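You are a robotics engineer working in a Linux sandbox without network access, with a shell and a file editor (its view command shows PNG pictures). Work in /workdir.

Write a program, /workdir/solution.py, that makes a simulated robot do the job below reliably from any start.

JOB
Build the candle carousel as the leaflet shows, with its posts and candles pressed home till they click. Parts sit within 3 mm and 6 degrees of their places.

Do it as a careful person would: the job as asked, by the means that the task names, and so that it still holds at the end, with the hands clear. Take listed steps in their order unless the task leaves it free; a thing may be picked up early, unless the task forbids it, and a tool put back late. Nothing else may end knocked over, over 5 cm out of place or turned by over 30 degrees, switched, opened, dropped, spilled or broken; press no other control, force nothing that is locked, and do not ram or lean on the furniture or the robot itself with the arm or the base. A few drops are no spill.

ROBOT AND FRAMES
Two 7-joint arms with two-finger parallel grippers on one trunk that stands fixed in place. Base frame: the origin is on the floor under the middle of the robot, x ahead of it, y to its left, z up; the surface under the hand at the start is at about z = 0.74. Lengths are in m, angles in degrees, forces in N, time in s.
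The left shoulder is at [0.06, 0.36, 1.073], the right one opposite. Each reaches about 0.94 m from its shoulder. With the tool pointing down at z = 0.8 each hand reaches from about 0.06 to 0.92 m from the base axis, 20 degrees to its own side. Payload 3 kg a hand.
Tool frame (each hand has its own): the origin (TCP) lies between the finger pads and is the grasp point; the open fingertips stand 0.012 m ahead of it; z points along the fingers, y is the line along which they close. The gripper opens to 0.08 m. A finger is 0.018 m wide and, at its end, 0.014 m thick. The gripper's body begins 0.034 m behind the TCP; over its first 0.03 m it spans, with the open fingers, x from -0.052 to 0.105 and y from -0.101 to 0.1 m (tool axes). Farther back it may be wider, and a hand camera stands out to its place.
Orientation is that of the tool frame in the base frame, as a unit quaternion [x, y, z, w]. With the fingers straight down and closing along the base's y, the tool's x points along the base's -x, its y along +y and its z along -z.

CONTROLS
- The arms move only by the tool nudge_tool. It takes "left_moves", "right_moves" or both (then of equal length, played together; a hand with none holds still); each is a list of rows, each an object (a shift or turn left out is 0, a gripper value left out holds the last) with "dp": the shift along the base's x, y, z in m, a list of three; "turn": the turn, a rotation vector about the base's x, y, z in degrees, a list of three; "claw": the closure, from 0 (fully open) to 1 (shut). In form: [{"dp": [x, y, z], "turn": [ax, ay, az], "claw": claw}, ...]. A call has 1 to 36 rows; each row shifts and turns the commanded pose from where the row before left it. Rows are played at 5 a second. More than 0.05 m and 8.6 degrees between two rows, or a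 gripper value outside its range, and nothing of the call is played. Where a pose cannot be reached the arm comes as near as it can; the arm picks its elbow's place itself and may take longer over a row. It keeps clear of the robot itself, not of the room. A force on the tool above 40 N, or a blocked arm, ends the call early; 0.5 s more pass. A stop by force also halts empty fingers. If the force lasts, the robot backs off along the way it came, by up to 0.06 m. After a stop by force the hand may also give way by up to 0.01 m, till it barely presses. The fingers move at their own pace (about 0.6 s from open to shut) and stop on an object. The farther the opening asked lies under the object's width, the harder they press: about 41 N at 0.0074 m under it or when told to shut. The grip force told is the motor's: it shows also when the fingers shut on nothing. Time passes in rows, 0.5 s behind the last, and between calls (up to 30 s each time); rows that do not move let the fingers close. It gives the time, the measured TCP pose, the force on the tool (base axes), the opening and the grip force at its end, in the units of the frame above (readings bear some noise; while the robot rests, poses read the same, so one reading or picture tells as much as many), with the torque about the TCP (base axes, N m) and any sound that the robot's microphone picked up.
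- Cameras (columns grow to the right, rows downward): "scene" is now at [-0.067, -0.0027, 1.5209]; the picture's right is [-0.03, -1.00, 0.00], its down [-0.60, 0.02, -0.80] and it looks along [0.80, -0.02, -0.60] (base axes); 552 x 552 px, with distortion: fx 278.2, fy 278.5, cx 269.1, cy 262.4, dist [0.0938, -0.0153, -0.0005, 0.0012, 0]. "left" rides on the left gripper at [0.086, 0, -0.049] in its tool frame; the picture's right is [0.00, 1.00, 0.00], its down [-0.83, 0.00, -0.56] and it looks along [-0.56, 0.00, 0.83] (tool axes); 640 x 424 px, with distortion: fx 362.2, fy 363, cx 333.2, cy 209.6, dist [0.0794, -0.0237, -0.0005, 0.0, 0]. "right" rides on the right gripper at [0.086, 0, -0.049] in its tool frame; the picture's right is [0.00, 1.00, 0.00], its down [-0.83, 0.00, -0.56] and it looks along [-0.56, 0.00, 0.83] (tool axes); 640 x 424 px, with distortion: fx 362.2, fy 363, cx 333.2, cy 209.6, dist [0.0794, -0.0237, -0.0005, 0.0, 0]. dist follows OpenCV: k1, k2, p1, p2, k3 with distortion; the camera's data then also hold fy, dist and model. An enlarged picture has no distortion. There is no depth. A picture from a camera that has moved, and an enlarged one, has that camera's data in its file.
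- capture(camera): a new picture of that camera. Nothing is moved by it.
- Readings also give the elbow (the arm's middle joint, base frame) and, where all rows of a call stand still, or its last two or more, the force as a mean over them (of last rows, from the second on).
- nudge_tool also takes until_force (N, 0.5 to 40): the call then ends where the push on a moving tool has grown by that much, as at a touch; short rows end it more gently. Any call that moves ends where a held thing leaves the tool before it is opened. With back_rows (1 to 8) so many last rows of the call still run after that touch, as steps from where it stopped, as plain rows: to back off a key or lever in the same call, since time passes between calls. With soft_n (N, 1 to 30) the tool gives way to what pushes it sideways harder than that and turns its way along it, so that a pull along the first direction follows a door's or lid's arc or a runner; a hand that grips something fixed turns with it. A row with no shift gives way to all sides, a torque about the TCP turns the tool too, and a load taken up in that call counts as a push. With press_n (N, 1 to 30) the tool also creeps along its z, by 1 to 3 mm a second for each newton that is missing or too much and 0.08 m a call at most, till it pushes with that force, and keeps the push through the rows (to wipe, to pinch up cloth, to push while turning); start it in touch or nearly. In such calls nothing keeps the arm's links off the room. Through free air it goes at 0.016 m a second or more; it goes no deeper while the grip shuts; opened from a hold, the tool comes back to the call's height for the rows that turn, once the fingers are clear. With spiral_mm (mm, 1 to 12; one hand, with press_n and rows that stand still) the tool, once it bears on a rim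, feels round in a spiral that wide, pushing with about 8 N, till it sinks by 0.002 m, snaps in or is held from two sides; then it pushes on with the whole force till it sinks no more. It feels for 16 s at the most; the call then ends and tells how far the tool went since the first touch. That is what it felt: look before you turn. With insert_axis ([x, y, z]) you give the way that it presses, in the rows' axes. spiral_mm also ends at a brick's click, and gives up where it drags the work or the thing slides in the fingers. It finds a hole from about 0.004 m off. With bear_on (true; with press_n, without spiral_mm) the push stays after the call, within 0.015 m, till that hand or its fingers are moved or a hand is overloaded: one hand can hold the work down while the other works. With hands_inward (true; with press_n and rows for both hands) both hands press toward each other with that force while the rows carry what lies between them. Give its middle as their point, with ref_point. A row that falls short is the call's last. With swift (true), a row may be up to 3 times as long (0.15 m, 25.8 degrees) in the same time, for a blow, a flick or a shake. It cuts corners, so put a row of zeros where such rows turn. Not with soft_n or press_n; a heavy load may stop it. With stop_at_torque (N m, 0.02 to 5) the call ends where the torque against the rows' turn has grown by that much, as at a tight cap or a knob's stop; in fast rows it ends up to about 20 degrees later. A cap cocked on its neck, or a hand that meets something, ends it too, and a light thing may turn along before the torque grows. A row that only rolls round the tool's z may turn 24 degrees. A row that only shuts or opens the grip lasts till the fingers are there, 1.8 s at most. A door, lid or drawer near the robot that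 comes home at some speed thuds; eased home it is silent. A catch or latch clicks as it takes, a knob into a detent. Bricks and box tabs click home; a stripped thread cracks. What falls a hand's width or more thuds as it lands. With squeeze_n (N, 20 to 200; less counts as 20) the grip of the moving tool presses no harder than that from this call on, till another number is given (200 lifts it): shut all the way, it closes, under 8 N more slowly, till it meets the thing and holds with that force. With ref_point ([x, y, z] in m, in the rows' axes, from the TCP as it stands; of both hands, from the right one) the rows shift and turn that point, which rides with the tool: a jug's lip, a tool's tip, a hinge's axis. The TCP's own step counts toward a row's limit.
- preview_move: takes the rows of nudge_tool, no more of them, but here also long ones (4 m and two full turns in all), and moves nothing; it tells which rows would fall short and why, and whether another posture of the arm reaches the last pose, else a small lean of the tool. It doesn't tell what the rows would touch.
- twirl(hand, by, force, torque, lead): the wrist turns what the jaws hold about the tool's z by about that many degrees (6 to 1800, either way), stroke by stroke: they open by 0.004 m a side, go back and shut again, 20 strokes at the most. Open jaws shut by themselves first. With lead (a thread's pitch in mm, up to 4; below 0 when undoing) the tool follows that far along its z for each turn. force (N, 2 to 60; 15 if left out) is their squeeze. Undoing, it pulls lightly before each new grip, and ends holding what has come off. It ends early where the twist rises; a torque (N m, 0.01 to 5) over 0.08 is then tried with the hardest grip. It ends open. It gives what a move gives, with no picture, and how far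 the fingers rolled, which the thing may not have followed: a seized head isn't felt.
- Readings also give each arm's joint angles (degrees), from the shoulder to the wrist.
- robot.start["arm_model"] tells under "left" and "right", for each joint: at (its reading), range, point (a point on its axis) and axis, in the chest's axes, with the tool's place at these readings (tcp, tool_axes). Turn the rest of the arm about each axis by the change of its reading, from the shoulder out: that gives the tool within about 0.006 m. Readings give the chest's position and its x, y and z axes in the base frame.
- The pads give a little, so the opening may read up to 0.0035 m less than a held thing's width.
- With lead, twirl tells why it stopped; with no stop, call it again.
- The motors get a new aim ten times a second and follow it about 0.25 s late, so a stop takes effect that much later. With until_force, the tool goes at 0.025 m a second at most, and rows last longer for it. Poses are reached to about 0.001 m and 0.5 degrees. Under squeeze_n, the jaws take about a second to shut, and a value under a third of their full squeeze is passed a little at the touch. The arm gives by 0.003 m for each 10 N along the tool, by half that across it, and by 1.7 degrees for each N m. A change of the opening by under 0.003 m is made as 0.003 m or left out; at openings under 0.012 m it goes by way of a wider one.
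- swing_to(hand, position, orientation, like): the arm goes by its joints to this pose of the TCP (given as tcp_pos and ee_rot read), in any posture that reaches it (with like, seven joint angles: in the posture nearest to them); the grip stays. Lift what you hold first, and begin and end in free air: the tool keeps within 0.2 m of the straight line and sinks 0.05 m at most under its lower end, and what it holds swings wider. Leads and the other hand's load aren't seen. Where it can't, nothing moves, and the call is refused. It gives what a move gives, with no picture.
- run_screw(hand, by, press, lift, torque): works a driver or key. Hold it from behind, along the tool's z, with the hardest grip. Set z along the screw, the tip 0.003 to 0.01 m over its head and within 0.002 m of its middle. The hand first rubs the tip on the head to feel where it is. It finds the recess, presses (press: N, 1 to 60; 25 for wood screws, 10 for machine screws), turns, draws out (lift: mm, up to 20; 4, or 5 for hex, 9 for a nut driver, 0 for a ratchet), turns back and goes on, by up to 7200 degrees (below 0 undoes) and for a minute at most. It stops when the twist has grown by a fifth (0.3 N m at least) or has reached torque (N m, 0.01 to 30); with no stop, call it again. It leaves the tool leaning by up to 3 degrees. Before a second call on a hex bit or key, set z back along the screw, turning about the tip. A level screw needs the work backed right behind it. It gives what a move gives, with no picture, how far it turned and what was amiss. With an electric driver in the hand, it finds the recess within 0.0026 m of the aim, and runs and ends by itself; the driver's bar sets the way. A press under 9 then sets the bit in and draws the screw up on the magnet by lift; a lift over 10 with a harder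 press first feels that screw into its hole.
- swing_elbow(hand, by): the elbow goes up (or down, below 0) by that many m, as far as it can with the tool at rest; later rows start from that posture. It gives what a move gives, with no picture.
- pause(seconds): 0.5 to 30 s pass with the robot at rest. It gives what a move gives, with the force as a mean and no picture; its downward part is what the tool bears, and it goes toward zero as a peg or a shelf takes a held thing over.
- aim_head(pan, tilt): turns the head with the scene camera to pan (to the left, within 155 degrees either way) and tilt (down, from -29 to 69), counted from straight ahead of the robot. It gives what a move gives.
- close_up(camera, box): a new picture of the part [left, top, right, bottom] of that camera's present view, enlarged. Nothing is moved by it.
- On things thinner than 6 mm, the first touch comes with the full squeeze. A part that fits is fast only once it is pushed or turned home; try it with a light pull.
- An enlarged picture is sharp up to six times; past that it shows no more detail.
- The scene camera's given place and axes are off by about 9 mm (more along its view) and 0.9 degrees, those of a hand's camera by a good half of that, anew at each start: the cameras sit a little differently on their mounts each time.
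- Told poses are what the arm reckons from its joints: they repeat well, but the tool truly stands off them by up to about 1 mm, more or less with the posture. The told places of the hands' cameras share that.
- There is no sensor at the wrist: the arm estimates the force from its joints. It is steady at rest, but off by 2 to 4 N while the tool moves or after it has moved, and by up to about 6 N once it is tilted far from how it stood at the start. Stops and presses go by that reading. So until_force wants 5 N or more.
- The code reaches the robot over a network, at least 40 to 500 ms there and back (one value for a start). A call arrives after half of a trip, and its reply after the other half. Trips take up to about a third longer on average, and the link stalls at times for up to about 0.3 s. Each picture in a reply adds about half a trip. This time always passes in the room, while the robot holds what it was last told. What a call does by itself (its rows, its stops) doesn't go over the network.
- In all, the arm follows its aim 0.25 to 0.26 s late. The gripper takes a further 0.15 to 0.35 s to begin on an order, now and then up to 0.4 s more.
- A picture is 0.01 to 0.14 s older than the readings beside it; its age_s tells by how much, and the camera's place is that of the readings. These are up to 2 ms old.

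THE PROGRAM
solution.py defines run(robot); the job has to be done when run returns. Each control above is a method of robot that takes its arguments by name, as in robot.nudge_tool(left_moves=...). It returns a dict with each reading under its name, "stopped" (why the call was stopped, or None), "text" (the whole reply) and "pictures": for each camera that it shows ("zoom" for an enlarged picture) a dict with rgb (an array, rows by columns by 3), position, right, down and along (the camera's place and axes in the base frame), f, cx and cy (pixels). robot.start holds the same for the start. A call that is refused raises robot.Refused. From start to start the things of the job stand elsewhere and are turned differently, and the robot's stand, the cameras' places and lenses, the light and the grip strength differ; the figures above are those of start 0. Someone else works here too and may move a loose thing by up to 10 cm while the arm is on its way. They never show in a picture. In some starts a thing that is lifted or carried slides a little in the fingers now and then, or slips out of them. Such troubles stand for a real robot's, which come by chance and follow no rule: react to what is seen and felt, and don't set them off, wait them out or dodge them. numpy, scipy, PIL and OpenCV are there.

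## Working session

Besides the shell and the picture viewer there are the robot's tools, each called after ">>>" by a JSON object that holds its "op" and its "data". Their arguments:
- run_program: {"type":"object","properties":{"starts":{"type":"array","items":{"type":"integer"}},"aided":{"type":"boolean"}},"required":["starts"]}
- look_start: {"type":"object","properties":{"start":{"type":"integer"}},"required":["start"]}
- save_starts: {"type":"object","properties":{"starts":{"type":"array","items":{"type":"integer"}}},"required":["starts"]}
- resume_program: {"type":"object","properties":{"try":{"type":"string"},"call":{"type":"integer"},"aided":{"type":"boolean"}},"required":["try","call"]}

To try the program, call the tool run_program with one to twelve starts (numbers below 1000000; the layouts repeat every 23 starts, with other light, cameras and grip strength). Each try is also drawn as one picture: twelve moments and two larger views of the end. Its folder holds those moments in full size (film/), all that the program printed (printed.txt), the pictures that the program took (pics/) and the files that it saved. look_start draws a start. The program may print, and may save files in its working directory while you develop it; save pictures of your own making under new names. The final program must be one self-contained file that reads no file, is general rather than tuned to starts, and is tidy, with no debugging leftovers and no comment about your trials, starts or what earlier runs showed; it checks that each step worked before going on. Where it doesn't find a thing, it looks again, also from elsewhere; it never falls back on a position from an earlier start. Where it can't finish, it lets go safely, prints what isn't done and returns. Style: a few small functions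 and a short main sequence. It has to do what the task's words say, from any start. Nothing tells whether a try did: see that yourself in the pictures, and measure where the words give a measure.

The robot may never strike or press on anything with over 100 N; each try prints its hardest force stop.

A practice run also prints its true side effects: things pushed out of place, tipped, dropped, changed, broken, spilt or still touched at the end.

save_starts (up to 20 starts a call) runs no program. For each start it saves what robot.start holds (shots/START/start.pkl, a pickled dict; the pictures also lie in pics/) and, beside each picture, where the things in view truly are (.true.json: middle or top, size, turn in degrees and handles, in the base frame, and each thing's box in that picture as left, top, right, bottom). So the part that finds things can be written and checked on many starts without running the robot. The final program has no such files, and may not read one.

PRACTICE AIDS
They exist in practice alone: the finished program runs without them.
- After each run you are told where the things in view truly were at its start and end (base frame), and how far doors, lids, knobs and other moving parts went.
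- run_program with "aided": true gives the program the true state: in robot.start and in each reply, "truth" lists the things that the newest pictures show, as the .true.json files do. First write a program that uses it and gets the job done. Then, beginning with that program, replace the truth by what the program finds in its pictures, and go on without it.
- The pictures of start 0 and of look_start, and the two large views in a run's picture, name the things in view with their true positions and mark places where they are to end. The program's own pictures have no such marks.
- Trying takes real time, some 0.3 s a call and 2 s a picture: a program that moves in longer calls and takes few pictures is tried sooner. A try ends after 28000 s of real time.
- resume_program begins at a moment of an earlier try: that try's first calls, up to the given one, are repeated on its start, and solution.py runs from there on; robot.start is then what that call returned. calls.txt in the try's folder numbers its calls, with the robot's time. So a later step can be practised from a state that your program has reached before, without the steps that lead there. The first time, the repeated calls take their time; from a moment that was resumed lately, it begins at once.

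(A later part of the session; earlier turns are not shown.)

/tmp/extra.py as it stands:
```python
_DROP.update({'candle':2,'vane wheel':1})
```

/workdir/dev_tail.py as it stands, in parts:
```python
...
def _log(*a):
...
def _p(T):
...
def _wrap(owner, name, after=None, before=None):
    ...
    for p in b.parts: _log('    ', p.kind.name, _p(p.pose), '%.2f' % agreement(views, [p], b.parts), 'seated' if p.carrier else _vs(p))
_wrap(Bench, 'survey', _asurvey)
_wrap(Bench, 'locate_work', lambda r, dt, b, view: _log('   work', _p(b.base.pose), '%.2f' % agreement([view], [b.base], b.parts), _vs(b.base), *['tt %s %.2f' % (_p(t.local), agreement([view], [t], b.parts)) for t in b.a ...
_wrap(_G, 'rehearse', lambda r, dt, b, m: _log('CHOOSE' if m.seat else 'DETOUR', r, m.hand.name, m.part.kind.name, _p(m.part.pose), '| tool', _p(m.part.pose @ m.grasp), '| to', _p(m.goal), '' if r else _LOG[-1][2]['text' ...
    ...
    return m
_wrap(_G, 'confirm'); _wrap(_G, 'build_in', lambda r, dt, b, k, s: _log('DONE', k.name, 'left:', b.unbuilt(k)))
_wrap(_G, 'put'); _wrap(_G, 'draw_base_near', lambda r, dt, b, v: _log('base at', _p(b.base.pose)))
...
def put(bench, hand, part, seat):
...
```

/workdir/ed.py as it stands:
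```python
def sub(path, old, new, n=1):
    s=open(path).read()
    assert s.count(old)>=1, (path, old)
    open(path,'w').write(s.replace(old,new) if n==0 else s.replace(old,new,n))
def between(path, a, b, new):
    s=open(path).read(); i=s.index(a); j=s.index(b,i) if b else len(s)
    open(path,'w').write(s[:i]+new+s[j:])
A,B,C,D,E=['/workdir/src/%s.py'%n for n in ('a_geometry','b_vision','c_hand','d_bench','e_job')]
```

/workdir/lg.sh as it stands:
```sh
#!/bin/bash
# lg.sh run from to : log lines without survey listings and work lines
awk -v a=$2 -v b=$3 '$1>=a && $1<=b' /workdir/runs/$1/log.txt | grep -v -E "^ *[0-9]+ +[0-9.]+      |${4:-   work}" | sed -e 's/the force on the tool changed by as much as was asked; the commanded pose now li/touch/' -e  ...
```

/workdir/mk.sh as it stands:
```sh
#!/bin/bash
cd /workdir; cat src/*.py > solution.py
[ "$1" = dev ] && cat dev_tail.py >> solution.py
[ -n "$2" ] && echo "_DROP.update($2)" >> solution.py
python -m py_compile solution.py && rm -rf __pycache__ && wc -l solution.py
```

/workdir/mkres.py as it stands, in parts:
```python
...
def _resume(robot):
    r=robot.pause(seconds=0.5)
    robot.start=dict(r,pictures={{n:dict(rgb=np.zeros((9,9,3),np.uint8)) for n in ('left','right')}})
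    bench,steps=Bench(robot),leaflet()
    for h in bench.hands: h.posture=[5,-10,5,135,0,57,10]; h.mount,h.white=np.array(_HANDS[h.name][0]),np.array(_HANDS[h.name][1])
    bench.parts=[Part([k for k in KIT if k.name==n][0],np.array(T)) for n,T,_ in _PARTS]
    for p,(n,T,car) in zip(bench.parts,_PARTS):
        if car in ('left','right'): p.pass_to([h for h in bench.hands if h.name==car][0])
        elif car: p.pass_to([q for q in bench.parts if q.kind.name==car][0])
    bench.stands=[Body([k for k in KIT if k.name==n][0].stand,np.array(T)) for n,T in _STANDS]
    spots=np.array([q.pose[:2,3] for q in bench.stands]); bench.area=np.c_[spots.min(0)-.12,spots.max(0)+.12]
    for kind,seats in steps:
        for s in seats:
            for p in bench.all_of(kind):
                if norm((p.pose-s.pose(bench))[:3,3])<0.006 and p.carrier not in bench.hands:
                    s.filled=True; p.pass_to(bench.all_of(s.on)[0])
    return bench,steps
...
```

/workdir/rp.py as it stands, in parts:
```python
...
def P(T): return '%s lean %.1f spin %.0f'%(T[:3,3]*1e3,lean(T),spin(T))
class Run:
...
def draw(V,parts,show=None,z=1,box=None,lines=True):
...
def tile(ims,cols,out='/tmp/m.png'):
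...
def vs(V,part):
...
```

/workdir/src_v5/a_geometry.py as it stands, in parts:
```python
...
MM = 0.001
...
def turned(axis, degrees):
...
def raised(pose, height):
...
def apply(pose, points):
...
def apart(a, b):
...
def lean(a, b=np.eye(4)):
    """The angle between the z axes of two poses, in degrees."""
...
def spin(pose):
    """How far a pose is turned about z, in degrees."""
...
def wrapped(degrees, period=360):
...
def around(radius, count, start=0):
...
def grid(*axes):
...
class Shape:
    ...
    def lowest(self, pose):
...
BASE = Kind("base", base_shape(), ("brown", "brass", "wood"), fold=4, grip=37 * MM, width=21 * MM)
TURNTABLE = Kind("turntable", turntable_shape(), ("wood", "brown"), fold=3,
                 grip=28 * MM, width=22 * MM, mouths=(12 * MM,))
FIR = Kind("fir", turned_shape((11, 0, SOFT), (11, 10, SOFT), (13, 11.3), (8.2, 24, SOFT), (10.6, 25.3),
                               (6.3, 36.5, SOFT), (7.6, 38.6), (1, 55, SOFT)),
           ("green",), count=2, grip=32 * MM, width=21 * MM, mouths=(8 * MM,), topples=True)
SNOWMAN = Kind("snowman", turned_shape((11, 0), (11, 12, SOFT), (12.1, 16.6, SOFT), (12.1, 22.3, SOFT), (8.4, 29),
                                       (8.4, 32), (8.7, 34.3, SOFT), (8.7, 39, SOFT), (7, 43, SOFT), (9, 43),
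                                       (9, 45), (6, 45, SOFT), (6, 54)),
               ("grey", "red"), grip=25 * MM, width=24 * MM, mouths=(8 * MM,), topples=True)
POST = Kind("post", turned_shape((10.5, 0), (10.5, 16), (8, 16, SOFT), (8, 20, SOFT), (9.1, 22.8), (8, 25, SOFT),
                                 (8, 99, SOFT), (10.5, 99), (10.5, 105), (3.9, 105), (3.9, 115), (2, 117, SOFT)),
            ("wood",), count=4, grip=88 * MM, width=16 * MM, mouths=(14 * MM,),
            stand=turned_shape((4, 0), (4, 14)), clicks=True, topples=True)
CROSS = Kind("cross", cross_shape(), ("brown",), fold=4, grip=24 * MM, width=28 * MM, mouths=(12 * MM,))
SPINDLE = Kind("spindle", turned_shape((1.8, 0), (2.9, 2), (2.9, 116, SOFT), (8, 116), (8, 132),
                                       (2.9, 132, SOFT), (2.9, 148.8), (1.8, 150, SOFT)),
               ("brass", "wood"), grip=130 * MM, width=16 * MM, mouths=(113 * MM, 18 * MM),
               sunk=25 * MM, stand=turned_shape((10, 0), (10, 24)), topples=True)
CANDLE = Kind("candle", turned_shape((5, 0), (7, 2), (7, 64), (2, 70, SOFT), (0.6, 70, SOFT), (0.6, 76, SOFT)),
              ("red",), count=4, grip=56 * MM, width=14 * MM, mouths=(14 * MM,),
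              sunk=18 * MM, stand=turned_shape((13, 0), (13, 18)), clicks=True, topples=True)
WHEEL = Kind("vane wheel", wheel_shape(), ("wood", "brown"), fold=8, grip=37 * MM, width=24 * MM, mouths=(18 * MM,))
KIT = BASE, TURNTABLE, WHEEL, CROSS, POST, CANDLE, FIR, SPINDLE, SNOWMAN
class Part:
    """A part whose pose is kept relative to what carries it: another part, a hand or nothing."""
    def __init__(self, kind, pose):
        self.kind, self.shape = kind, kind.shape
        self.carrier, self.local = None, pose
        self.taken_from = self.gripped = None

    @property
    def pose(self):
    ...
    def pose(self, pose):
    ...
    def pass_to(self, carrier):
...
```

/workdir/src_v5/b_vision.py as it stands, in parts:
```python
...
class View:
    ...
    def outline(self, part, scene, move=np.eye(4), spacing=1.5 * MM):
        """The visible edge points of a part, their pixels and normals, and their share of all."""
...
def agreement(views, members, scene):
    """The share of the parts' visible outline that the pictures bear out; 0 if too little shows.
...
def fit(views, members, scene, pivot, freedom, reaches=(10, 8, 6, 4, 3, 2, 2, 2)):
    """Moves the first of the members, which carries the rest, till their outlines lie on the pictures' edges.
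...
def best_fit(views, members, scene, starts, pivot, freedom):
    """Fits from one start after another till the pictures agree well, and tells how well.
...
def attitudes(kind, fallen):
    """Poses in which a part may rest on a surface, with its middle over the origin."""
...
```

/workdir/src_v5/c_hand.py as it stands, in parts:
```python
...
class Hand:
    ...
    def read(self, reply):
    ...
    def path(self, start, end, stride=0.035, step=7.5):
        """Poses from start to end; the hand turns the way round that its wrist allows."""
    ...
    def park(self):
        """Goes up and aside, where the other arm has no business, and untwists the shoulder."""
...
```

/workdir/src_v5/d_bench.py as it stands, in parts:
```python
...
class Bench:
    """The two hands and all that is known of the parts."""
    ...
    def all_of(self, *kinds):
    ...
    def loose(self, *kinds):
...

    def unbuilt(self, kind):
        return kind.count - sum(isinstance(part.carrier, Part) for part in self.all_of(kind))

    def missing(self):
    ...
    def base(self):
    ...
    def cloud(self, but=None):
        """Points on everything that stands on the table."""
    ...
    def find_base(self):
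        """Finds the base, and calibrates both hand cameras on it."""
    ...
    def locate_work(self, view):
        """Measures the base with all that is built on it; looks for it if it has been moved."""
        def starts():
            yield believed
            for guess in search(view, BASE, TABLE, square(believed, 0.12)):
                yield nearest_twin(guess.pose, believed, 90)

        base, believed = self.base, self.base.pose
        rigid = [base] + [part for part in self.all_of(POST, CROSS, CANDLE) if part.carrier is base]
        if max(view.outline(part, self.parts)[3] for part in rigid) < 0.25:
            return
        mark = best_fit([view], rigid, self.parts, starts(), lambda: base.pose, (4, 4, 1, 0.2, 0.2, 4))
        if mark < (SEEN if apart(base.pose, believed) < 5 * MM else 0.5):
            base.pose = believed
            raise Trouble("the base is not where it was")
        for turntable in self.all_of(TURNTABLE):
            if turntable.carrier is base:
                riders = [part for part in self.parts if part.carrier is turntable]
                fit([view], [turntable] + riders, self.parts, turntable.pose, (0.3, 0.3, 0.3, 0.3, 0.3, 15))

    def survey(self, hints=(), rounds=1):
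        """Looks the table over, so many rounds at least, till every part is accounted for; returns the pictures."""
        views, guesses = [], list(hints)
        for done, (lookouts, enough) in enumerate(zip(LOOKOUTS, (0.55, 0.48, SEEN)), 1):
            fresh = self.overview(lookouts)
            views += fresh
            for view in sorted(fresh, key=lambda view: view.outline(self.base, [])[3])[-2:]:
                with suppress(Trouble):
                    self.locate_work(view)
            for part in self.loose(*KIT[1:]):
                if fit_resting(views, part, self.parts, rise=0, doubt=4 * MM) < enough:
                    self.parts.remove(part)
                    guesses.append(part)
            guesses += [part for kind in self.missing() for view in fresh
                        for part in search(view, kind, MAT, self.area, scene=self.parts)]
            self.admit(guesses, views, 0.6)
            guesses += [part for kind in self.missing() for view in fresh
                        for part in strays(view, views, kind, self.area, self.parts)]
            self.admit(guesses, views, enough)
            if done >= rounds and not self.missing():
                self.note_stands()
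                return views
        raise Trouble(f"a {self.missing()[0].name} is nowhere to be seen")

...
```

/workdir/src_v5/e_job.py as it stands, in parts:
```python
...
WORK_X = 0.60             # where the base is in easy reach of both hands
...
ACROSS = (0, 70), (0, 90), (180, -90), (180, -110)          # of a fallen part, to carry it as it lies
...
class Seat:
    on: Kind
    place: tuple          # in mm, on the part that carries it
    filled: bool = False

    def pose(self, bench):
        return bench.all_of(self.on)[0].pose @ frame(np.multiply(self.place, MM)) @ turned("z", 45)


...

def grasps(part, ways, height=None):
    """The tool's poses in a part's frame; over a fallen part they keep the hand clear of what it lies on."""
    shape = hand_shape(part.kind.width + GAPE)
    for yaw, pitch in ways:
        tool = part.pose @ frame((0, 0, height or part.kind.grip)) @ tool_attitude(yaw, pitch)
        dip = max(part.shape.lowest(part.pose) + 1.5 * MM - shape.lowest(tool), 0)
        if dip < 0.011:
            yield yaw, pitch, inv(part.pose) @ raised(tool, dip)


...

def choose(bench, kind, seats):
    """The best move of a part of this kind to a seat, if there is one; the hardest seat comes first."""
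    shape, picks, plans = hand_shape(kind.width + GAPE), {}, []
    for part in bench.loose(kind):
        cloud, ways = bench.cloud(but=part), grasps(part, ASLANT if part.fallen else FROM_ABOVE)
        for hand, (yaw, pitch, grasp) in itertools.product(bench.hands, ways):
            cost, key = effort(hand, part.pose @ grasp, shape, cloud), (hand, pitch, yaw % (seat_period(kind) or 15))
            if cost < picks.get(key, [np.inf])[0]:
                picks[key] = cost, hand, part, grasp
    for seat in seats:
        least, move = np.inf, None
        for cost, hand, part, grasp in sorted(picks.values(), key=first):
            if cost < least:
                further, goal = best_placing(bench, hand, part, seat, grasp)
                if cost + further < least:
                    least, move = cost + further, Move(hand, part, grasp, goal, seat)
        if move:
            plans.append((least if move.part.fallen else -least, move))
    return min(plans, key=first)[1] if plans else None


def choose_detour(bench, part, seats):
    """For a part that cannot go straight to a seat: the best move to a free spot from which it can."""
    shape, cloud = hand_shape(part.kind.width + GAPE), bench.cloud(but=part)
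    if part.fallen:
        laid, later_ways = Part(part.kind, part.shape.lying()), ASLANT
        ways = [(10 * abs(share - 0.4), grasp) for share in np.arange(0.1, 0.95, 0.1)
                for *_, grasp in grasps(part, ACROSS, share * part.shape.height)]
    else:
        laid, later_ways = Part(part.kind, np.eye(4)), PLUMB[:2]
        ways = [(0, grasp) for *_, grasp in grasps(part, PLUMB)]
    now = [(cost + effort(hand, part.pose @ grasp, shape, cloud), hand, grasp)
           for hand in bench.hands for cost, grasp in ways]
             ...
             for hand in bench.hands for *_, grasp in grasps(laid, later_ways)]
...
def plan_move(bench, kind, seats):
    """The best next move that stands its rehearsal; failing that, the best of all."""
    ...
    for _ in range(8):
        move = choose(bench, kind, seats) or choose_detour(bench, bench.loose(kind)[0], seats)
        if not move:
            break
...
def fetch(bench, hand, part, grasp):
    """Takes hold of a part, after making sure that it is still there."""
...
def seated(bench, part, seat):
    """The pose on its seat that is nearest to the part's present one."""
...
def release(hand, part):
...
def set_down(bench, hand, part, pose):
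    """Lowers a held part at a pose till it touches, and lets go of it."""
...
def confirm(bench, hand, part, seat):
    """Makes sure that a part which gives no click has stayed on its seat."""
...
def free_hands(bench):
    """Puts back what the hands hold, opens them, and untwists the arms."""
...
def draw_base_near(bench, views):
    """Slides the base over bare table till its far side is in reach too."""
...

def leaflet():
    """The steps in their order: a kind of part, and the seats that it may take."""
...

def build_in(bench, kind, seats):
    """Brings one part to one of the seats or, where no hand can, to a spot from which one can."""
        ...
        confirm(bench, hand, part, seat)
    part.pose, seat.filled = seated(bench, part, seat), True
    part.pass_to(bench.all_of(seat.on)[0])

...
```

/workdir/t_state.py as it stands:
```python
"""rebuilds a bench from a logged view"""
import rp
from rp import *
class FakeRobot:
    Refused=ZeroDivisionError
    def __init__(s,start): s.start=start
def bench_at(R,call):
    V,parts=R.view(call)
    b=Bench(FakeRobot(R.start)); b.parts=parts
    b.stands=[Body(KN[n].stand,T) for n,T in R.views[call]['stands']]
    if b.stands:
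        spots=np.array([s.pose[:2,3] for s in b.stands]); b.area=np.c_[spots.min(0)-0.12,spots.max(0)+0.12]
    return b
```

```bash
cd /workdir && cat > /tmp/e1.py <<'E'
from ed import *
sub(A,'''        self.taken_from = self.gripped = None
''','''        self.taken_from = self.gripped = self.seat = None
''')
sub(D,'''    def unbuilt(self, kind):
        return kind.count - sum(isinstance(part.carrier, Part) for part in self.all_of(kind))
''','''    def built(self, *kinds):
        return [part for part in self.all_of(*kinds) if part.seat]

    def unbuilt(self, kind):
        return kind.count - len(self.built(kind))

    def vacant(self, seats):
        return [seat for seat in seats if all(part.seat is not seat for part in self.parts)]
''')
sub(D,'''        rigid = [base] + [part for part in self.all_of(POST, CROSS, CANDLE) if part.carrier is base]
''','''        rigid = [base] + self.built(POST, CROSS, CANDLE)
''')
sub(D,'''        for turntable in self.all_of(TURNTABLE):
            if turntable.carrier is base:
                riders = [part for part in self.parts if part.carrier is turntable]
                fit([view], [turntable] + riders, self.parts, turntable.pose, (0.3, 0.3, 0.3, 0.3, 0.3, 15))
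''','''        for turntable in self.built(TURNTABLE):
            fit([view], [turntable] + self.built(FIR, SNOWMAN), self.parts, turntable.pose, (0.3, 0.3, 0.3, 1, 1, 15))

    def check_figures(self, views):
        """Measures a turntable that may have been spun or tipped, and forgets the figures that are off it."""
        figures = self.built(FIR, SNOWMAN)
        for turntable in self.built(TURNTABLE):
            starts = [turntable.pose @ turned("z", yaw) for yaw in range(0, 360, 15)]
            best_fit(views, [turntable] + figures, self.parts, starts, lambda: turntable.pose,
                     (0.3, 0.3, 0.3, 3, 3, 15))
        for figure in figures:
            in_sight = max(view.outline(figure, self.parts)[3] for view in views) > 0.5
            if in_sight and agreement(views, [figure], self.parts) < 0.15:
                self.parts.remove(figure)
''')
sub(D,'''            for view in sorted(fresh, key=lambda view: view.outline(self.base, [])[3])[-2:]:
                with suppress(Trouble):
                    self.locate_work(view)
''','''            best = sorted(fresh, key=lambda view: view.outline(self.base, [])[3])[-2:]
            for view in best:
                with suppress(Trouble):
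                    self.locate_work(view)
            self.check_figures(best)
''')
sub(E,'''    place: tuple          # in mm, on the part that carries it
    filled: bool = False
''','''    place: tuple          # in mm, on the part that carries it
''')
sub(E,'''    part.pose, seat.filled = seated(bench, part, seat), True
''','''    part.pose, part.seat = seated(bench, part, seat), seat
''')
E
PYTHONPATH=/workdir python /tmp/e1.py
cat > /tmp/t_cf.py <<'E'
from rp import *
from t_state import *
import time
def mark(b):
    for p in b.parts:
        if isinstance(p.carrier,Part): p.seat=1
R=Run('031_start74')
b=bench_at(R,195); mark(b)
views=[R.view(c)[0] for c in (195,199,207,211)]
best=sorted(views,key=lambda v:v.outline(b.base,[])[3])[-2:]
tt=b.all_of(TURNTABLE)[0]
print(P(tt.local),[t for t in views[0].truth if 'turnt' in t['name']])
for v in best: b.locate_work(v); print(P(tt.local))
t=time.time(); b.check_figures(best); print(P(tt.local),time.time()-t,[p.kind.name for p in b.built(*KIT)])
b.check_figures(best); print(P(tt.local))
tile([draw(v,b.parts,z=2,box=(0,100,400,400)) for v in best],2)
E
PYTHONPATH=/workdir:$PYTHONPATH python /tmp/t_cf.py
```

```text
[ 0.   0.2 23.7] lean 0.1 spin 75 [{'name': 'carousel turntable', 'centre': [0.601, 0.065, 0.78], 'size': [0.092, 0.092, 0.03], 'yaw': -75.0, 'tilt': 6, 'foot_top_z': [0.758, 0.802]}]
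[ 0.2  0.1 23.8] lean 1.4 spin 76
[ 0.4  0.2 23.9] lean 3.4 spin 77
[ 0.5 -0.2 24.2] lean 5.5 spin 77 6.2580413818359375 ['turntable']
[ 0.5 -0.4 24.5] lean 5.9 spin 75
```

```bash
cd /workdir && cat > /tmp/t_cf2.py <<'E'
from rp import *
from t_state import *
import time,os,re
ds=sorted(glob.glob('/workdir/runs/02[89]*')+glob.glob('/workdir/runs/03*'))[int(sys.argv[1])::2]
for d in ds:
    if not os.path.exists(d+'/log.pkl'): continue
    R=Run(os.path.basename(d)); k=0
    for l in open(d+'/log.txt'):
        m=re.match(r' *(\d+) +[\d.]+ survey (\d+) views',l)
        if not m: continue
        cs=[c for c in R.views if c<=int(m[1])][-int(m[2]):]
        for i in range(0,len(cs),4):
            if 'stands' not in R.views[cs[i]]: continue
            b=bench_at(R,cs[i])
            for p in b.parts:
                if isinstance(p.carrier,Part): p.seat=1
            if not b.built(TURNTABLE): continue
            k+=1
            if k>4: continue
            views=[R.view(c)[0] for c in cs[i:i+4]]
            best=sorted(views,key=lambda v:v.outline(b.base,[])[3])[-2:]
            tt=b.all_of(TURNTABLE)[0]; figs=b.built(FIR,SNOWMAN)
            for v in best:
                with suppress(Trouble): b.locate_work(v)
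            s0=spin(tt.local);t=time.time(); b.check_figures(best)
            tr=[t['tilt'] for v in best for t in v.truth if 'turnt' in t['name']][:1]
            print(os.path.basename(d),cs[i],len(b.built(*KIT)),'dspin %.0f lean %.1f'%(wrapped(spin(tt.local)-s0),lean(tt.local)),tr,'%.0fs'%(time.time()-t),' '.join('%s:%.2f/%.2f/%.0fmm%s'%(f.kind.name[:3],agreement(best,[f],b.parts),max(v.outline(f,b.parts)[3] for v in best),np.nanmin([norm(vs(v,f)) for v in best]),'' if f in b.parts else ' GONE') for f in figs),flush=True)
E
(PYTHONPATH=/workdir:$PYTHONPATH python /tmp/t_cf2.py 0 > /tmp/cf0.txt 2>&1 &) ; PYTHONPATH=/workdir:$PYTHONPATH timeout 560 python /tmp/t_cf2.py 1 > /tmp/cf1.txt 2>&1; sleep 10; cat /tmp/cf0.txt /tmp/cf1.txt
```

```text
028_start29 424 11 dspin 0 lean 0.2 [0] 0s sno:0.80/0.85/1mm fir:0.77/0.98/1mm fir:0.00/0.07/1mm
028_start47 220 4 dspin -0 lean 0.5 [0] 0s fir:0.73/0.98/1mm sno:0.80/0.86/1mm fir:0.78/0.98/0mm
028_start47 343 7 dspin -0 lean 0.4 [0] 0s fir:0.73/1.00/1mm sno:0.79/0.84/1mm fir:0.71/0.88/1mm
028_start47 590 13 dspin 0 lean 0.2 [0] 0s fir:0.75/0.99/1mm sno:0.59/0.84/1mm fir:0.47/0.58/1mm
029_start53 189 3 dspin -0 lean 0.3 [0] 6s fir:0.39/1.00/1mm fir:0.51/1.00/0mm
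029_start53 213 3 dspin 0 lean 0.9 [0] 7s fir:0.50/1.00/1mm fir:0.53/1.00/1mm
028_start30 353 8 dspin 0 lean 0.1 [0] 0s sno:0.76/0.87/1mm fir:0.74/0.98/1mm fir:0.61/0.99/1mm
029_start52 283 5 dspin 0 lean 0.3 [0] 0s sno:0.81/0.87/2mm fir:0.85/1.00/1mm fir:0.77/1.00/1mm
029_start52 361 7 dspin 0 lean 0.4 [0] 0s sno:0.81/0.84/2mm fir:0.80/1.00/1mm fir:0.80/1.00/1mm
029_start52 385 7 dspin 0 lean 0.3 [0] 0s sno:0.79/0.84/1mm fir:0.76/0.98/1mm fir:0.77/1.00/1mm
029_start52 425 7 dspin 0 lean 0.4 [0] 0s sno:0.81/0.84/2mm fir:0.78/1.00/1mm fir:0.77/1.00/1mm
029_start57 193 3 dspin 0 lean 0.4 [0] 0s fir:0.72/1.00/0mm fir:0.67/0.90/1mm
031_start73 513 14 dspin 0 lean 0.3 [0] 0s sno:0.73/0.62/1mm fir:0.73/0.62/1mm fir:0.59/0.99/1mm
```

```bash
sleep 45; cat /tmp/cf0.txt | tail -12; ps aux | grep t_cf2 | head -3
```

```text
028_start47 220 4 dspin -0 lean 0.5 [0] 0s fir:0.73/0.98/1mm sno:0.80/0.86/1mm fir:0.78/0.98/0mm
028_start47 343 7 dspin -0 lean 0.4 [0] 0s fir:0.73/1.00/1mm sno:0.79/0.84/1mm fir:0.71/0.88/1mm
028_start47 590 13 dspin 0 lean 0.2 [0] 0s fir:0.75/0.99/1mm sno:0.59/0.84/1mm fir:0.47/0.58/1mm
029_start53 189 3 dspin -0 lean 0.3 [0] 6s fir:0.39/1.00/1mm fir:0.51/1.00/0mm
029_start53 213 3 dspin 0 lean 0.9 [0] 7s fir:0.50/1.00/1mm fir:0.53/1.00/1mm
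029_start53 382 3 dspin -0 lean 0.7 [0] 7s fir:0.40/0.98/0mm fir:0.55/1.00/1mm
029_start53 406 3 dspin 0 lean 0.7 [0] 0s fir:0.56/1.00/1mm fir:0.59/1.00/1mm
029_start56 537 14 dspin 0 lean 0.5 [0] 0s sno:0.61/0.87/2mm fir:0.70/1.00/2mm fir:0.72/0.70/3mm
031_start74 195 1 dspin -0 lean 5.5 [6] 7s fir:0.00/1.00/57mm GONE fir:0.00/0.98/52mm GONE
031_start74 227 2 dspin -134 lean 5.0 [6] 6s fir:0.38/0.39/30mm fir:0.00/1.00/51mm GONE
031_start74 251 1 dspin 6 lean 5.4 [6] 6s fir:0.00/1.00/64mm GONE fir:0.00/1.00/46mm GONE
031_start74 317 2 dspin -135 lean 5.2 [6] 6s fir:0.38/0.23/51mm fir:0.00/1.00/52mm GONE
agent     8696  0.0  0.0   4320  2636 ?        S    20:45   0:00 grep t_cf2
```

```bash
cd /workdir && cat > /tmp/e2.py <<'E'
from ed import *
between(E,'def leaflet():','def build_in(','''PEGS = [Seat(TURNTABLE, (x, y, 6)) for x, y in around(31, 3)]
LEAFLET = {               # the kinds of parts in their order, and the seats that they may take
    TURNTABLE: [Seat(BASE, (0, 0, 24))],
    FIR: PEGS,
    SNOWMAN: PEGS,
    POST: [Seat(BASE, (x, y, 20)) for x, y in around(66, 4, 45)],
    CROSS: [Seat(BASE, (0, 0, 125))],
    SPINDLE: [Seat(BASE, (0, 0, 36))],
    CANDLE: [Seat(BASE, (x, y, 23)) for x, y in around(86, 4)],
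    WHEEL: [Seat(BASE, (0, 0, 168))]}


def undone(bench):
    return [kind for kind in LEAFLET if bench.unbuilt(kind)]


def take_stock(bench, rounds):
    """Frees the hands, finds all parts anew, also on the next seats, and draws a distant base nearer."""
    free_hands(bench)
    kind = undone(bench)[0]
    hints = [Part(kind, seat.pose(bench) @ way)
             for seat in bench.vacant(LEAFLET[kind]) for way in attitudes(kind, False)]
    draw_base_near(bench, bench.survey(hints, rounds))


''')
between(E,'def build_in(',None,'''def build_in(bench, kind):
    """Brings one part to a vacant seat or, where no hand can, to a spot from which one can."""
    move = plan_move(bench, kind, bench.vacant(LEAFLET[kind]))
    hand, part, seat = move.hand, move.part, move.seat
    fetch(bench, hand, part, move.grasp)
    if seat is None:
        set_down(bench, hand, part, move.goal @ inv(move.grasp))
        bench.survey()
        return
    put(bench, hand, part, seat)
    release(hand, part)
    if not kind.clicks:
        confirm(bench, hand, part, seat)
    part.pose, part.seat = seated(bench, part, seat), seat
    part.pass_to(bench.all_of(seat.on)[0])
    for hand in bench.hands:
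        hand.mishaps = []


def build(bench):
    """Builds in part after part; after a mishap it looks the table over, ever more closely, and tries again."""
    setbacks = 0
    for _ in range(60):
        try:
            if setbacks or bench.missing() or bench.base.pose[0, 3] > WORK_X + 0.09:
                take_stock(bench, rounds=1 + max(setbacks - 1, 0) % 3)
            build_in(bench, undone(bench)[0])
            setbacks = 0
        except Trouble as trouble:
            print(f"Setback: {trouble}.")
            setbacks += 1
            for hand in bench.hands:
                hand.mishaps.append(hand.pose)
        if setbacks > 12 or not undone(bench):
            return


def run(robot):
    bench = Bench(robot)
    try:
        bench.find_base()
        build(bench)
    except (Trouble, robot.Refused) as trouble:
        print(f"Stopped: {trouble}.")
    with suppress(Trouble, robot.Refused):
        free_hands(bench)
    for hand in bench.hands:
        with suppress(Trouble, robot.Refused):
            hand.park()
    left_over = ", ".join(f"{bench.unbuilt(kind)} x {kind.name}" for kind in undone(bench))
    print(f"Not in place: {left_over}." if left_over else "The carousel is built.")
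''')
sub(E,'''def grasps(part, ways, height=None):
    """The tool's poses in a part's frame; over a fallen part they keep the hand clear of what it lies on."""
''','''def grasps(part, ways, height=None, lift=0):
    """The tool's poses in a part's frame; over a fallen part they are lifted clear of what it lies on."""
''')
sub(E,'''        dip = max(part.shape.lowest(part.pose) + 1.5 * MM - shape.lowest(tool), 0)
        if dip < 0.011:
            yield yaw, pitch, inv(part.pose) @ raised(tool, dip)
''','''        rise = max(part.shape.lowest(part.pose) + 1.5 * MM - shape.lowest(tool), lift)
        if rise < 0.011:
            yield yaw, pitch, inv(part.pose) @ raised(tool, rise)
''')
sub(E,'''        ways = [(10 * abs(share - 0.4), grasp) for share in np.arange(0.1, 0.95, 0.1)
                for *_, grasp in grasps(part, ACROSS, share * part.shape.height)]
''','''        ways = [(10 * abs(share - 0.4) + 400 * lift, grasp)
                for share, lift in grid(np.arange(0.1, 0.95, 0.1), (0, 5 * MM, 9 * MM))
                for *_, grasp in grasps(part, ACROSS, share * part.shape.height, lift)]
''')
sub(E,'''def choose(bench, kind, seats):''','''def blocked(bench, part, seat):
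    """Whether another loose part lies where this one would sit."""
    there = apply(seat.pose(bench), part.shape.cloud[::3])
    return any(cdist(there, apply(other.pose, other.shape.cloud[::3])).min() < 3 * MM
               for other in bench.loose(FIR, SNOWMAN, part.kind) if other is not part)


def choose(bench, kind, seats):''')
sub(E,'''            if cost < least:
                further''','''            if cost < least and not blocked(bench, part, seat):
                further''')
sub(E,'''        move = choose(bench, kind, seats) or choose_detour(bench, bench.loose(kind)[0], seats)
''','''        detours = filter(None, (choose_detour(bench, part, seats) for part in bench.loose(kind)))
        move = choose(bench, kind, seats) or next(detours, None)
''')
sub('/workdir/dev_tail.py',"lambda r, dt, b, k, s: _log('DONE'","lambda r, dt, b, k: _log('DONE'")
sub('/workdir/dev_tail.py',"_wrap(Bench, 'survey', _asurvey)","""_wrap(Bench, 'survey', _asurvey)
_wrap(Bench, 'check_figures', lambda r, dt, b, vs: b.built(TURNTABLE) and _log('   figures', len(b.built(FIR, SNOWMAN)), _p(b.built(TURNTABLE)[0].local), ['%.2f' % agreement(vs, [f], b.parts) for f in b.built(FIR, SNOWMAN)]))""")
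s=open('/workdir/mkres.py').read()
s=s.replace("bench,steps=Bench(robot),leaflet()","bench,steps=Bench(robot),list(LEAFLET.items())").replace("s.filled=True;","p.seat=s;")
s=s.replace("if norm((p.pose-s.pose(bench))[:3,3])<0.006 and p.carrier not in bench.hands:","if norm((p.pose-s.pose(bench))[:3,3])<0.006 and isinstance(p.carrier,Part):")
i=s.index("    try:\n        for kind,seats in steps:"); j=s.index("''')\nif len")
s=s[:i]+"    if _STOCK: take_stock(bench,1)\n    build(bench)\n    print('undone',[k.name for k in undone(bench)])\n_STOCK=True\n"+s[j:]
open('/workdir/mkres.py','w').write(s)
s=open('/workdir/t_state.py').read()
s=s.replace("    return b\n","""    for kind,seats in LEAFLET.items():
        for p in b.all_of(kind):
            if isinstance(p.carrier,Part): p.seat=min(seats,key=lambda s:apart(s.pose(b),p.pose))
    return b
""")
open('/workdir/t_state.py','w').write(s)
E
PYTHONPATH=/workdir python /tmp/e2.py
cat > /tmp/t_p.py <<'E'
from rp import *
from t_state import *
R=Run('031_start74')
c=max(c for c in R.views if c<=1240)
b=bench_at(R,c)
print([(p.kind.name,P(p.pose)) for p in b.loose(POST)])
seats=b.vacant(LEAFLET[POST]); t=time.time()
print(choose(b,POST,seats),time.time()-t)
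for p in b.loose(POST):
    m=choose_detour(b,p,seats); print(m and (m.hand.name,P(m.grasp),P(p.pose@m.grasp),P(m.goal)),time.time()-t)
tile([draw(*R.view(k)) for k in [k for k in R.views if k<=1240][-4:]],2)
E
PYTHONPATH=/workdir:$PYTHONPATH python /tmp/t_p.py
```

```text
[('post', '[569.6 415.9 756.1] lean 83.1 spin -36')]
None 0.01857471466064453
('left', '[ -8.9  -0.  106.4] lean 110.0 spin 0', '[654.2 354.3 777.8] lean 166.9 spin -36', '[500.2 463.4 765.2] lean 160.0 spin 90') 5.8683836460113525
```

View /tmp/m.png

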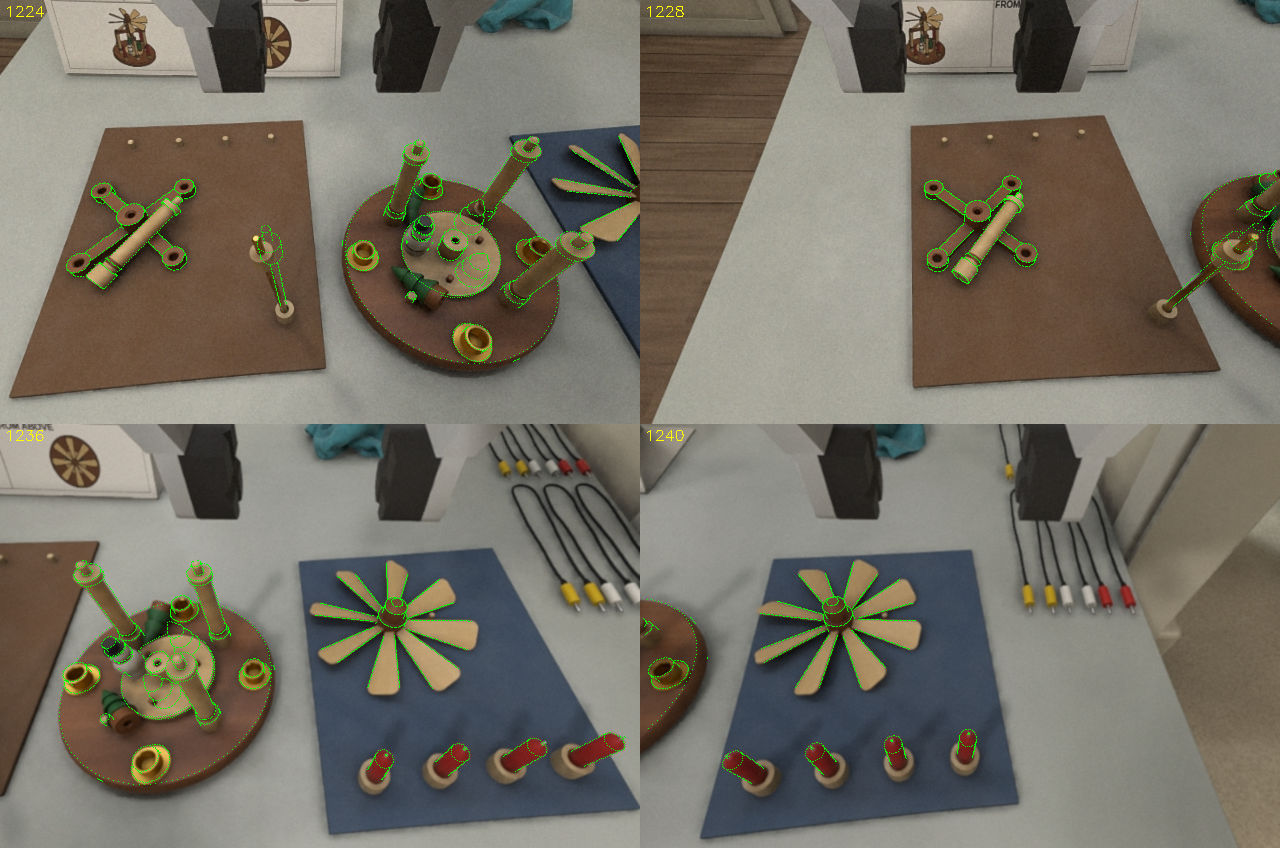

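```bash
cd /workdir && python mkres.py 031_start74 188 && tail -12 solution.py | cut -c1-200
```

```text
1495 solution.py
    for kind,seats in steps:
        for s in seats:
            for p in bench.all_of(kind):
                if norm((p.pose-s.pose(bench))[:3,3])<0.006 and isinstance(p.carrier,Part):
                    p.seat=s; p.pass_to(bench.all_of(s.on)[0])
    return bench,steps
def _run(robot):
    bench,steps=_resume(robot)
    if _STOCK: take_stock(bench,1)
    build(bench)
    print('undone',[k.name for k in undone(bench)])
_STOCK=True
```

>>> {"op": "resume_program", "data": {"try": "031_start74", "call": 188, "aided": true}}

```text
start 74: the program crashed; ended at 369 s after 1 calls; force stops 0; side effects: none; picture: runs/032_start74/film.png
truly, at the start (base frame, m): carousel base middle [0.67, 0.065, 0.758], turned -90.0 degrees; carousel turntable middle [0.627, 0.252, 0.761], turned -86.0 degrees; wooden snowman middle [0.558, 0.394, 0.773], turned -90.0 degrees; wooden fir middle [0.725, 0.444, 0.773], turned 88.0 degrees; wooden fir middle [0.523, 0.303, 0.773], turned -86.0 degrees; top cross middle [0.642, 0.396, 0.758], turned -86.0 degrees; brass spindle middle [0.541, 0.23, 0.821], turned -86.0 degrees; vane wheel middle [0.673, -0.175, 0.769], turned 78.0 degrees; turned post middle [0.764, 0.434, 0.804], turned -86.0 degrees; turned post middle [0.769, 0.375, 0.804], turned -86.0 degrees; turned post middle [0.773, 0.315, 0.804], turned -86.0 degrees; turned post middle [0.777, 0.255, 0.804], turned -86.0 degrees; slim candle middle [0.501, -0.137, 0.781], turned -85.0 degrees; slim candle middle [0.506, -0.197, 0.781], turned -85.0 degrees; slim candle middle [0.512, -0.256, 0.781], turned -85.0 degrees; slim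 candle middle [0.518, -0.316, 0.781], turned -85.0 degrees
truly, at the end (base frame, m): carousel base middle [0.601, 0.064, 0.758], turned -90.0 degrees; carousel turntable middle [0.601, 0.065, 0.78], turned -75.0 degrees; wooden snowman middle [0.609, 0.097, 0.794], turned 178.0 degrees; wooden fir middle [0.569, 0.109, 0.773], turned 73.0 degrees; wooden fir middle [0.631, 0.092, 0.777], turned 172.0 degrees; top cross middle [0.642, 0.396, 0.758], turned -86.0 degrees; brass spindle middle [0.541, 0.23, 0.821], turned -86.0 degrees; vane wheel middle [0.673, -0.175, 0.769], turned 78.0 degrees; turned post middle [0.764, 0.434, 0.804], turned -86.0 degrees; turned post middle [0.769, 0.375, 0.804], turned -86.0 degrees; turned post middle [0.773, 0.315, 0.804], turned -86.0 degrees; turned post middle [0.777, 0.255, 0.804], turned -86.0 degrees; slim candle middle [0.501, -0.137, 0.781], turned -85.0 degrees; slim candle middle [0.506, -0.197, 0.781], turned -85.0 degrees; slim candle middle [0.512, -0.256, 0.781], turned -85.0 degrees; slim candle middle [0.518, -0.316, 0.781], turned -85.0 degrees
Traceback (most recent call last):
  File "solution.py", line 1490, in run
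    try: _run(_R)
         ~~~~^^^^
  File "solution.py", line 1520, in _run
    if _STOCK: take_stock(bench,1)
               ~~~~~~~~~~^^^^^^^^^
  File "solution.py", line 1345, in take_stock
    free_hands(bench)
    ~~~~~~~~~~^^^^^^^
  File "solution.py", line 1283, in free_hands
    part.pose = part.pose if part.kind is BASE else part.taken_from
    ^^^^^^^^^
  File "solution.py", line 330, in pose
    self.local = pose if self.carrier is None else inv(self.carrier.pose) @ pose
                                                   ~~~~~~~~~~~~~~~~~~~~~~~^~~~~~
ValueError: matmul: Input operand 1 does not have enough dimensions (has 0, gufunc core with signature (n?,k),(k,m?)->(n?,m?) requires 1)
```

```bash
cd /workdir && sed -i "s/if car in ('left','right'): p.pass_to(\[h for h in bench.hands if h.name==car\]\[0\])/if car in ('left','right'): p.pass_to([h for h in bench.hands if h.name==car][0]); p.taken_from,p.gripped=p.pose,p.local/" mkres.py && python mkres.py 031_start74 188
```

```text
1495 solution.py
```

>>> {"op": "resume_program", "data": {"try": "031_start74", "call": 188, "aided": true}}

```text
start 74: the program ran to its end; ended at 1640 s after 697 calls; force stops 0; side effects: none; picture: runs/033_start74/film.png
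truly, at the start (base frame, m): carousel base middle [0.67, 0.065, 0.758], turned -90.0 degrees; carousel turntable middle [0.627, 0.252, 0.761], turned -86.0 degrees; wooden snowman middle [0.558, 0.394, 0.773], turned -90.0 degrees; wooden fir middle [0.725, 0.444, 0.773], turned 88.0 degrees; wooden fir middle [0.523, 0.303, 0.773], turned -86.0 degrees; top cross middle [0.642, 0.396, 0.758], turned -86.0 degrees; brass spindle middle [0.541, 0.23, 0.821], turned -86.0 degrees; vane wheel middle [0.673, -0.175, 0.769], turned 78.0 degrees; turned post middle [0.764, 0.434, 0.804], turned -86.0 degrees; turned post middle [0.769, 0.375, 0.804], turned -86.0 degrees; turned post middle [0.773, 0.315, 0.804], turned -86.0 degrees; turned post middle [0.777, 0.255, 0.804], turned -86.0 degrees; slim candle middle [0.501, -0.137, 0.781], turned -85.0 degrees; slim candle middle [0.506, -0.197, 0.781], turned -85.0 degrees; slim candle middle [0.512, -0.256, 0.781], turned -85.0 degrees; slim candle middle [0.518, -0.316, 0.781], turned -85.0 degrees
truly, at the end (base frame, m): carousel base middle [0.6, 0.065, 0.758], turned -90.0 degrees; carousel turntable middle [0.6, 0.065, 0.779], turned -71.0 degrees; wooden snowman middle [0.606, 0.096, 0.797], turned -176.0 degrees; wooden fir middle [0.571, 0.055, 0.797], turned 173.0 degrees; wooden fir middle [0.623, 0.045, 0.797], turned 15.0 degrees; top cross middle [0.6, 0.065, 0.877], turned -180.0 degrees; brass spindle middle [0.601, 0.065, 0.851], turned -72.0 degrees; vane wheel middle [0.601, 0.066, 0.931], turned 118.0 degrees; turned post middle [0.646, 0.018, 0.819], turned -85.0 degrees; turned post middle [0.553, 0.018, 0.819], turned -100.0 degrees; turned post middle [0.553, 0.111, 0.819], turned -144.0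 degrees; turned post middle [0.646, 0.112, 0.819], turned -57.0 degrees; slim candle middle [0.514, 0.065, 0.798], turned 143.0 degrees; slim candle middle [0.686, 0.065, 0.798], turned -160.0 degrees; slim candle middle [0.599, 0.151, 0.798], turned -115.0 degrees; slim candle middle [0.6, -0.021, 0.798], turned -115.0 degrees
Setback: the fir did not stay on its seat.
Setback: the left hand was stopped on its way.
Setback: the left hand was stopped on its way.
undone []
```

```bash
cd /workdir && python ev.py 033_start74; ./lg.sh 033_start74 0 330 "   work|   held|aligned|rest" | head -90
```

```text
== 033_start74
2 ** MOVED wooden fir [0. 0. 0.] now [569. 109. 773.] tilt 112
2 ** MOVED wooden fir [0. 0. 0.] now [631. 92. 777.] tilt 106
53 DETOUR True left fir tool to [516. 373. 768.4] lean 170.0 spin 30
63 ** SLID wooden fir [-0.2 0.4 0.7] tilt 112->98 z 936 w 24.5
99 ** SLID wooden fir [-0.1 -1.6 -0.5] tilt 95->40 z 993 w 19.8
110 ** SLID wooden fir [ 0.7 -0.6 0.1] tilt 40->5 z 872 w 19.8
126 ** MOVED wooden fir [16. 0. -5.] now [647. 92. 772.] tilt 98
127 ** MOVED wooden fir [ 4. 2. -2.] now [651. 94. 770.] tilt 100
130 TROUBLE in confirm the fir did not stay on its seat
168 ** FELL carousel base [ 0.3 0. -71. ] now [601. 64. 758.] tilt 0
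185 DETOUR True right fir tool to [ 740.2 -300. 760.8] lean 170.0 spin 90
233 ** SLID wooden fir [-0.5 -0.7 0.9] tilt 100->46 z 993 w 19.4
244 ** SLID wooden fir [ 1.4 0. -1.5] tilt 46->0 z 876 w 19.4
269 ** FELL carousel base [ 0.1 -0.3 -79.1] now [601. 64. 758.] tilt 0
328 inserted False [ 0.6 1. 11.8] lean 0.4 spin -0
413 ** FELL top cross [ -0.3 -3.4 -151.9] now [642. 393. 758.] tilt 0
413 TROUBLE in put the left hand was stopped on its way
450 ** FELL top cross [ -0.8 1.5 -133.8] now [641. 394. 758.] tilt 0
450 TROUBLE in put the left hand was stopped on its way
697 END cpu 367
 24 400.4 figures 0 [ 0.4 -0.2 24.1] lean 5.4 spin 77 []
 48 466.8 figures 0 [ 0.4 -0.5 24.2] lean 6.2 spin 75 []
 48 466.8 survey 8 views 214s
 48 466.8 base at [600. 64. 739.7] lean 0.1 spin -0
 53 505.3 DETOUR True left fir [552.2 88.8 783.8] lean 113.4 spin 51 | tool [555.3 92.7 790.6] lean 176.6 spin -129 | to [516. 373. 768.4] lean 170.0 spin 30 
 61 521.7 fetched [552.5 88.6 783.3] lean 114.1 spin 51 vs truth [-0.8 -0.8 -0.9] w 24.5 local [-4.1 -0.5 7. ] lean 70.0 spin -180
 65 542.3 -> row 26 (left hand): the force on the tool changed by as much as was asked; the commanded pose now l [] [0.5162, 0.374, 0.7682] [-0.7, 0.3, 0.5] 0.0245
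 88 573.8 figures 0 [ 0.5 -0.6 24.8] lean 5.3 spin 75 []
 88 573.8 survey 4 views 4s
 88 573.8 DONE fir left: 2
 89 573.8 CHOOSE True right fir [517.7 374.9 760.5] lean 99.9 spin -150 | tool [490.4 359.1 761.7] lean 125.1 spin -150 | to [626.7 39.4 803. ] lean 138.5 spin 120 
 97 598.1 fetched [517.2 375.2 760.5] lean 100.1 spin -150 vs truth [-2.3 0.6 -1.3] w 19.8 local [17.3 -0.4 26.3] lean 135.2 spin -0
 105 614.5 inspected [17.3 -0.6 28.9] lean 140.6 spin -1 0.84 vs truth [-0.4 -0. -0.9] 5.2s
 126 650.1 inserted True [ 0.5 -0.6 -2.3] lean 0.0 spin -0
 130 653.6 TROUBLE in confirm the fir did not stay on its seat
 130 653.6 TROUBLE in build_in the fir did not stay on its seat
 154 695.0 figures 0 [-0.4 -0.5 24.7] lean 0.2 spin 76 []
 154 695.0 survey 4 views 34s
 154 695.0 base at [600.2 64.1 739.3] lean 0.0 spin -0
 159 731.2 CHOOSE True left fir [622. 41.9 771.9] lean 1.5 spin 120 | tool [621.9 42.7 803.9] lean 178.5 spin -45 | to [569.9 55.1 801.9] lean 179.8 spin -164 
 167 748.6 fetched [622.6 43. 771.4] lean 0.0 spin 120 vs truth [-0.4 2. 0.9] w 19.8 local [-0.5 0.9 31.3] lean 179.7 spin -165
 176 762.8 inserted True [ 0.4 -0.2 -1.3] lean 0.2 spin 0
 180 766.4 DONE fir left: 1
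 185 786.1 DETOUR True right fir [675.8 83.7 774.8] lean 99.0 spin 158 | tool [670.8 85.8 775.1] lean 171.0 spin -22 | to [ 740.2 -300. 760.8] lean 170.0 spin 90 
 193 803.9 fetched [676.9 86.6 774.4] lean 98.5 spin 159 vs truth [-0.5 1.4 0.4] w 24.5 local [-4.9 0.8 1.8] lean 90.1 spin 180
 196 816.9 -> row 36 (right hand): the force on the tool changed by as much as was asked; the commanded pose now [] [0.742, -0.2992, 0.7611] [0.7, -1.0, 1.8] 0.0245
 222 859.2 figures 1 [ 0.6 -0.2 24.4] lean 0.1 spin 77 ['0.67']
 222 859.2 survey 4 views 3s
 222 859.2 DONE fir left: 1
 223 859.2 CHOOSE True right fir [ 741.7 -294.7 759.8] lean 98.4 spin -92 | tool [ 740.4 -326.3 761.4] lean 126.6 spin -92 | to [627.7 38.5 800.9] lean 134.9 spin 137 
 231 878.2 fetched [ 740.9 -294.3 759.8] lean 99.3 spin -90 vs truth [-0.2 0.6 -0.6] w 19.4 local [16.9 0.1 27.4] lean 134.7 spin 0
 239 893.8 inspected [17.6 0.2 27.5] lean 134.7 spin -0 0.83 vs truth [-0.9 0.8 -0.2] 0.1s
 251 917.4 inserted True [ 0.7 -0.1 -1.2] lean 0.1 spin -0
 255 921.7 DONE fir left: 0
 260 936.3 CHOOSE True left snowman [609.6 92.9 766.8] lean 0.0 spin 120 | tool [609.6 93. 791.8] lean 180.0 spin -105 | to [606.9 95.2 795.1] lean 179.7 spin -102 
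 268 954.5 fetched [607.6 93.1 768.4] lean 0.1 spin 120 vs truth [-0.4 -0.9 -1.6] w 22.7 local [-0.5 0.1 25.2] lean 179.8 spin 135
 280 968.9 inserted True [ 0.1 1. -1.2] lean 0.2 spin 0
 284 972.4 DONE snowman left: 0
 285 972.4 CHOOSE True left post [763.4 434. 746.3] lean 0.1 spin 0 | tool [763.6 434.1 834.3] lean 179.9 spin -45 | to [647.5 17.3 848.2] lean 180.0 spin -75 
 294 988.9 fetched [764.4 434.9 746.2] lean 0.0 spin 0 vs truth [-0.6 -0.1 -0.3] w 15.8 local [ 1. -0.8 87.6] lean 179.9 spin -45
 303 1005.3 -> row 8 (left hand): touch [] [0.6485, 0.0173, 0.849] [-0.5, 1.4, -0.2] 0.0158
 303 1005.3 inserted True [0.2 0.2 1.2] lean 0.1 spin 0
 306 1008.0 -> ['heard: snap'] [0.6488, 0.0165, 0.848] [-7.3, 3.4, 19.5] 0.0158
 307 1008.9 pressed True
 309 1011.3 DONE post left: 3
 310 1011.3 CHOOSE True left post [767.7 374.2 746.2] lean 0.1 spin 0 | tool [767.9 374.3 834.2] lean 179.9 spin -45 | to [554.1 17.9 848.1] lean 179.9 spin -60 
 319 1025.9 fetched [768.7 374.9 746.2] lean 0.0 spin 0 vs truth [-0.2 0.9 -0.3] w 15.8 local [ 0.8 0.7 88.2] lean 179.6 spin -45
 328 1041.9 -> row 6 (left hand): touch [] [0.5545, 0.0181, 0.8602] [-0.7, 1.7, -1.6] 0.0158
 328 1041.9 inserted False [ 0.6 1. 11.8] lean 0.4 spin -0
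```

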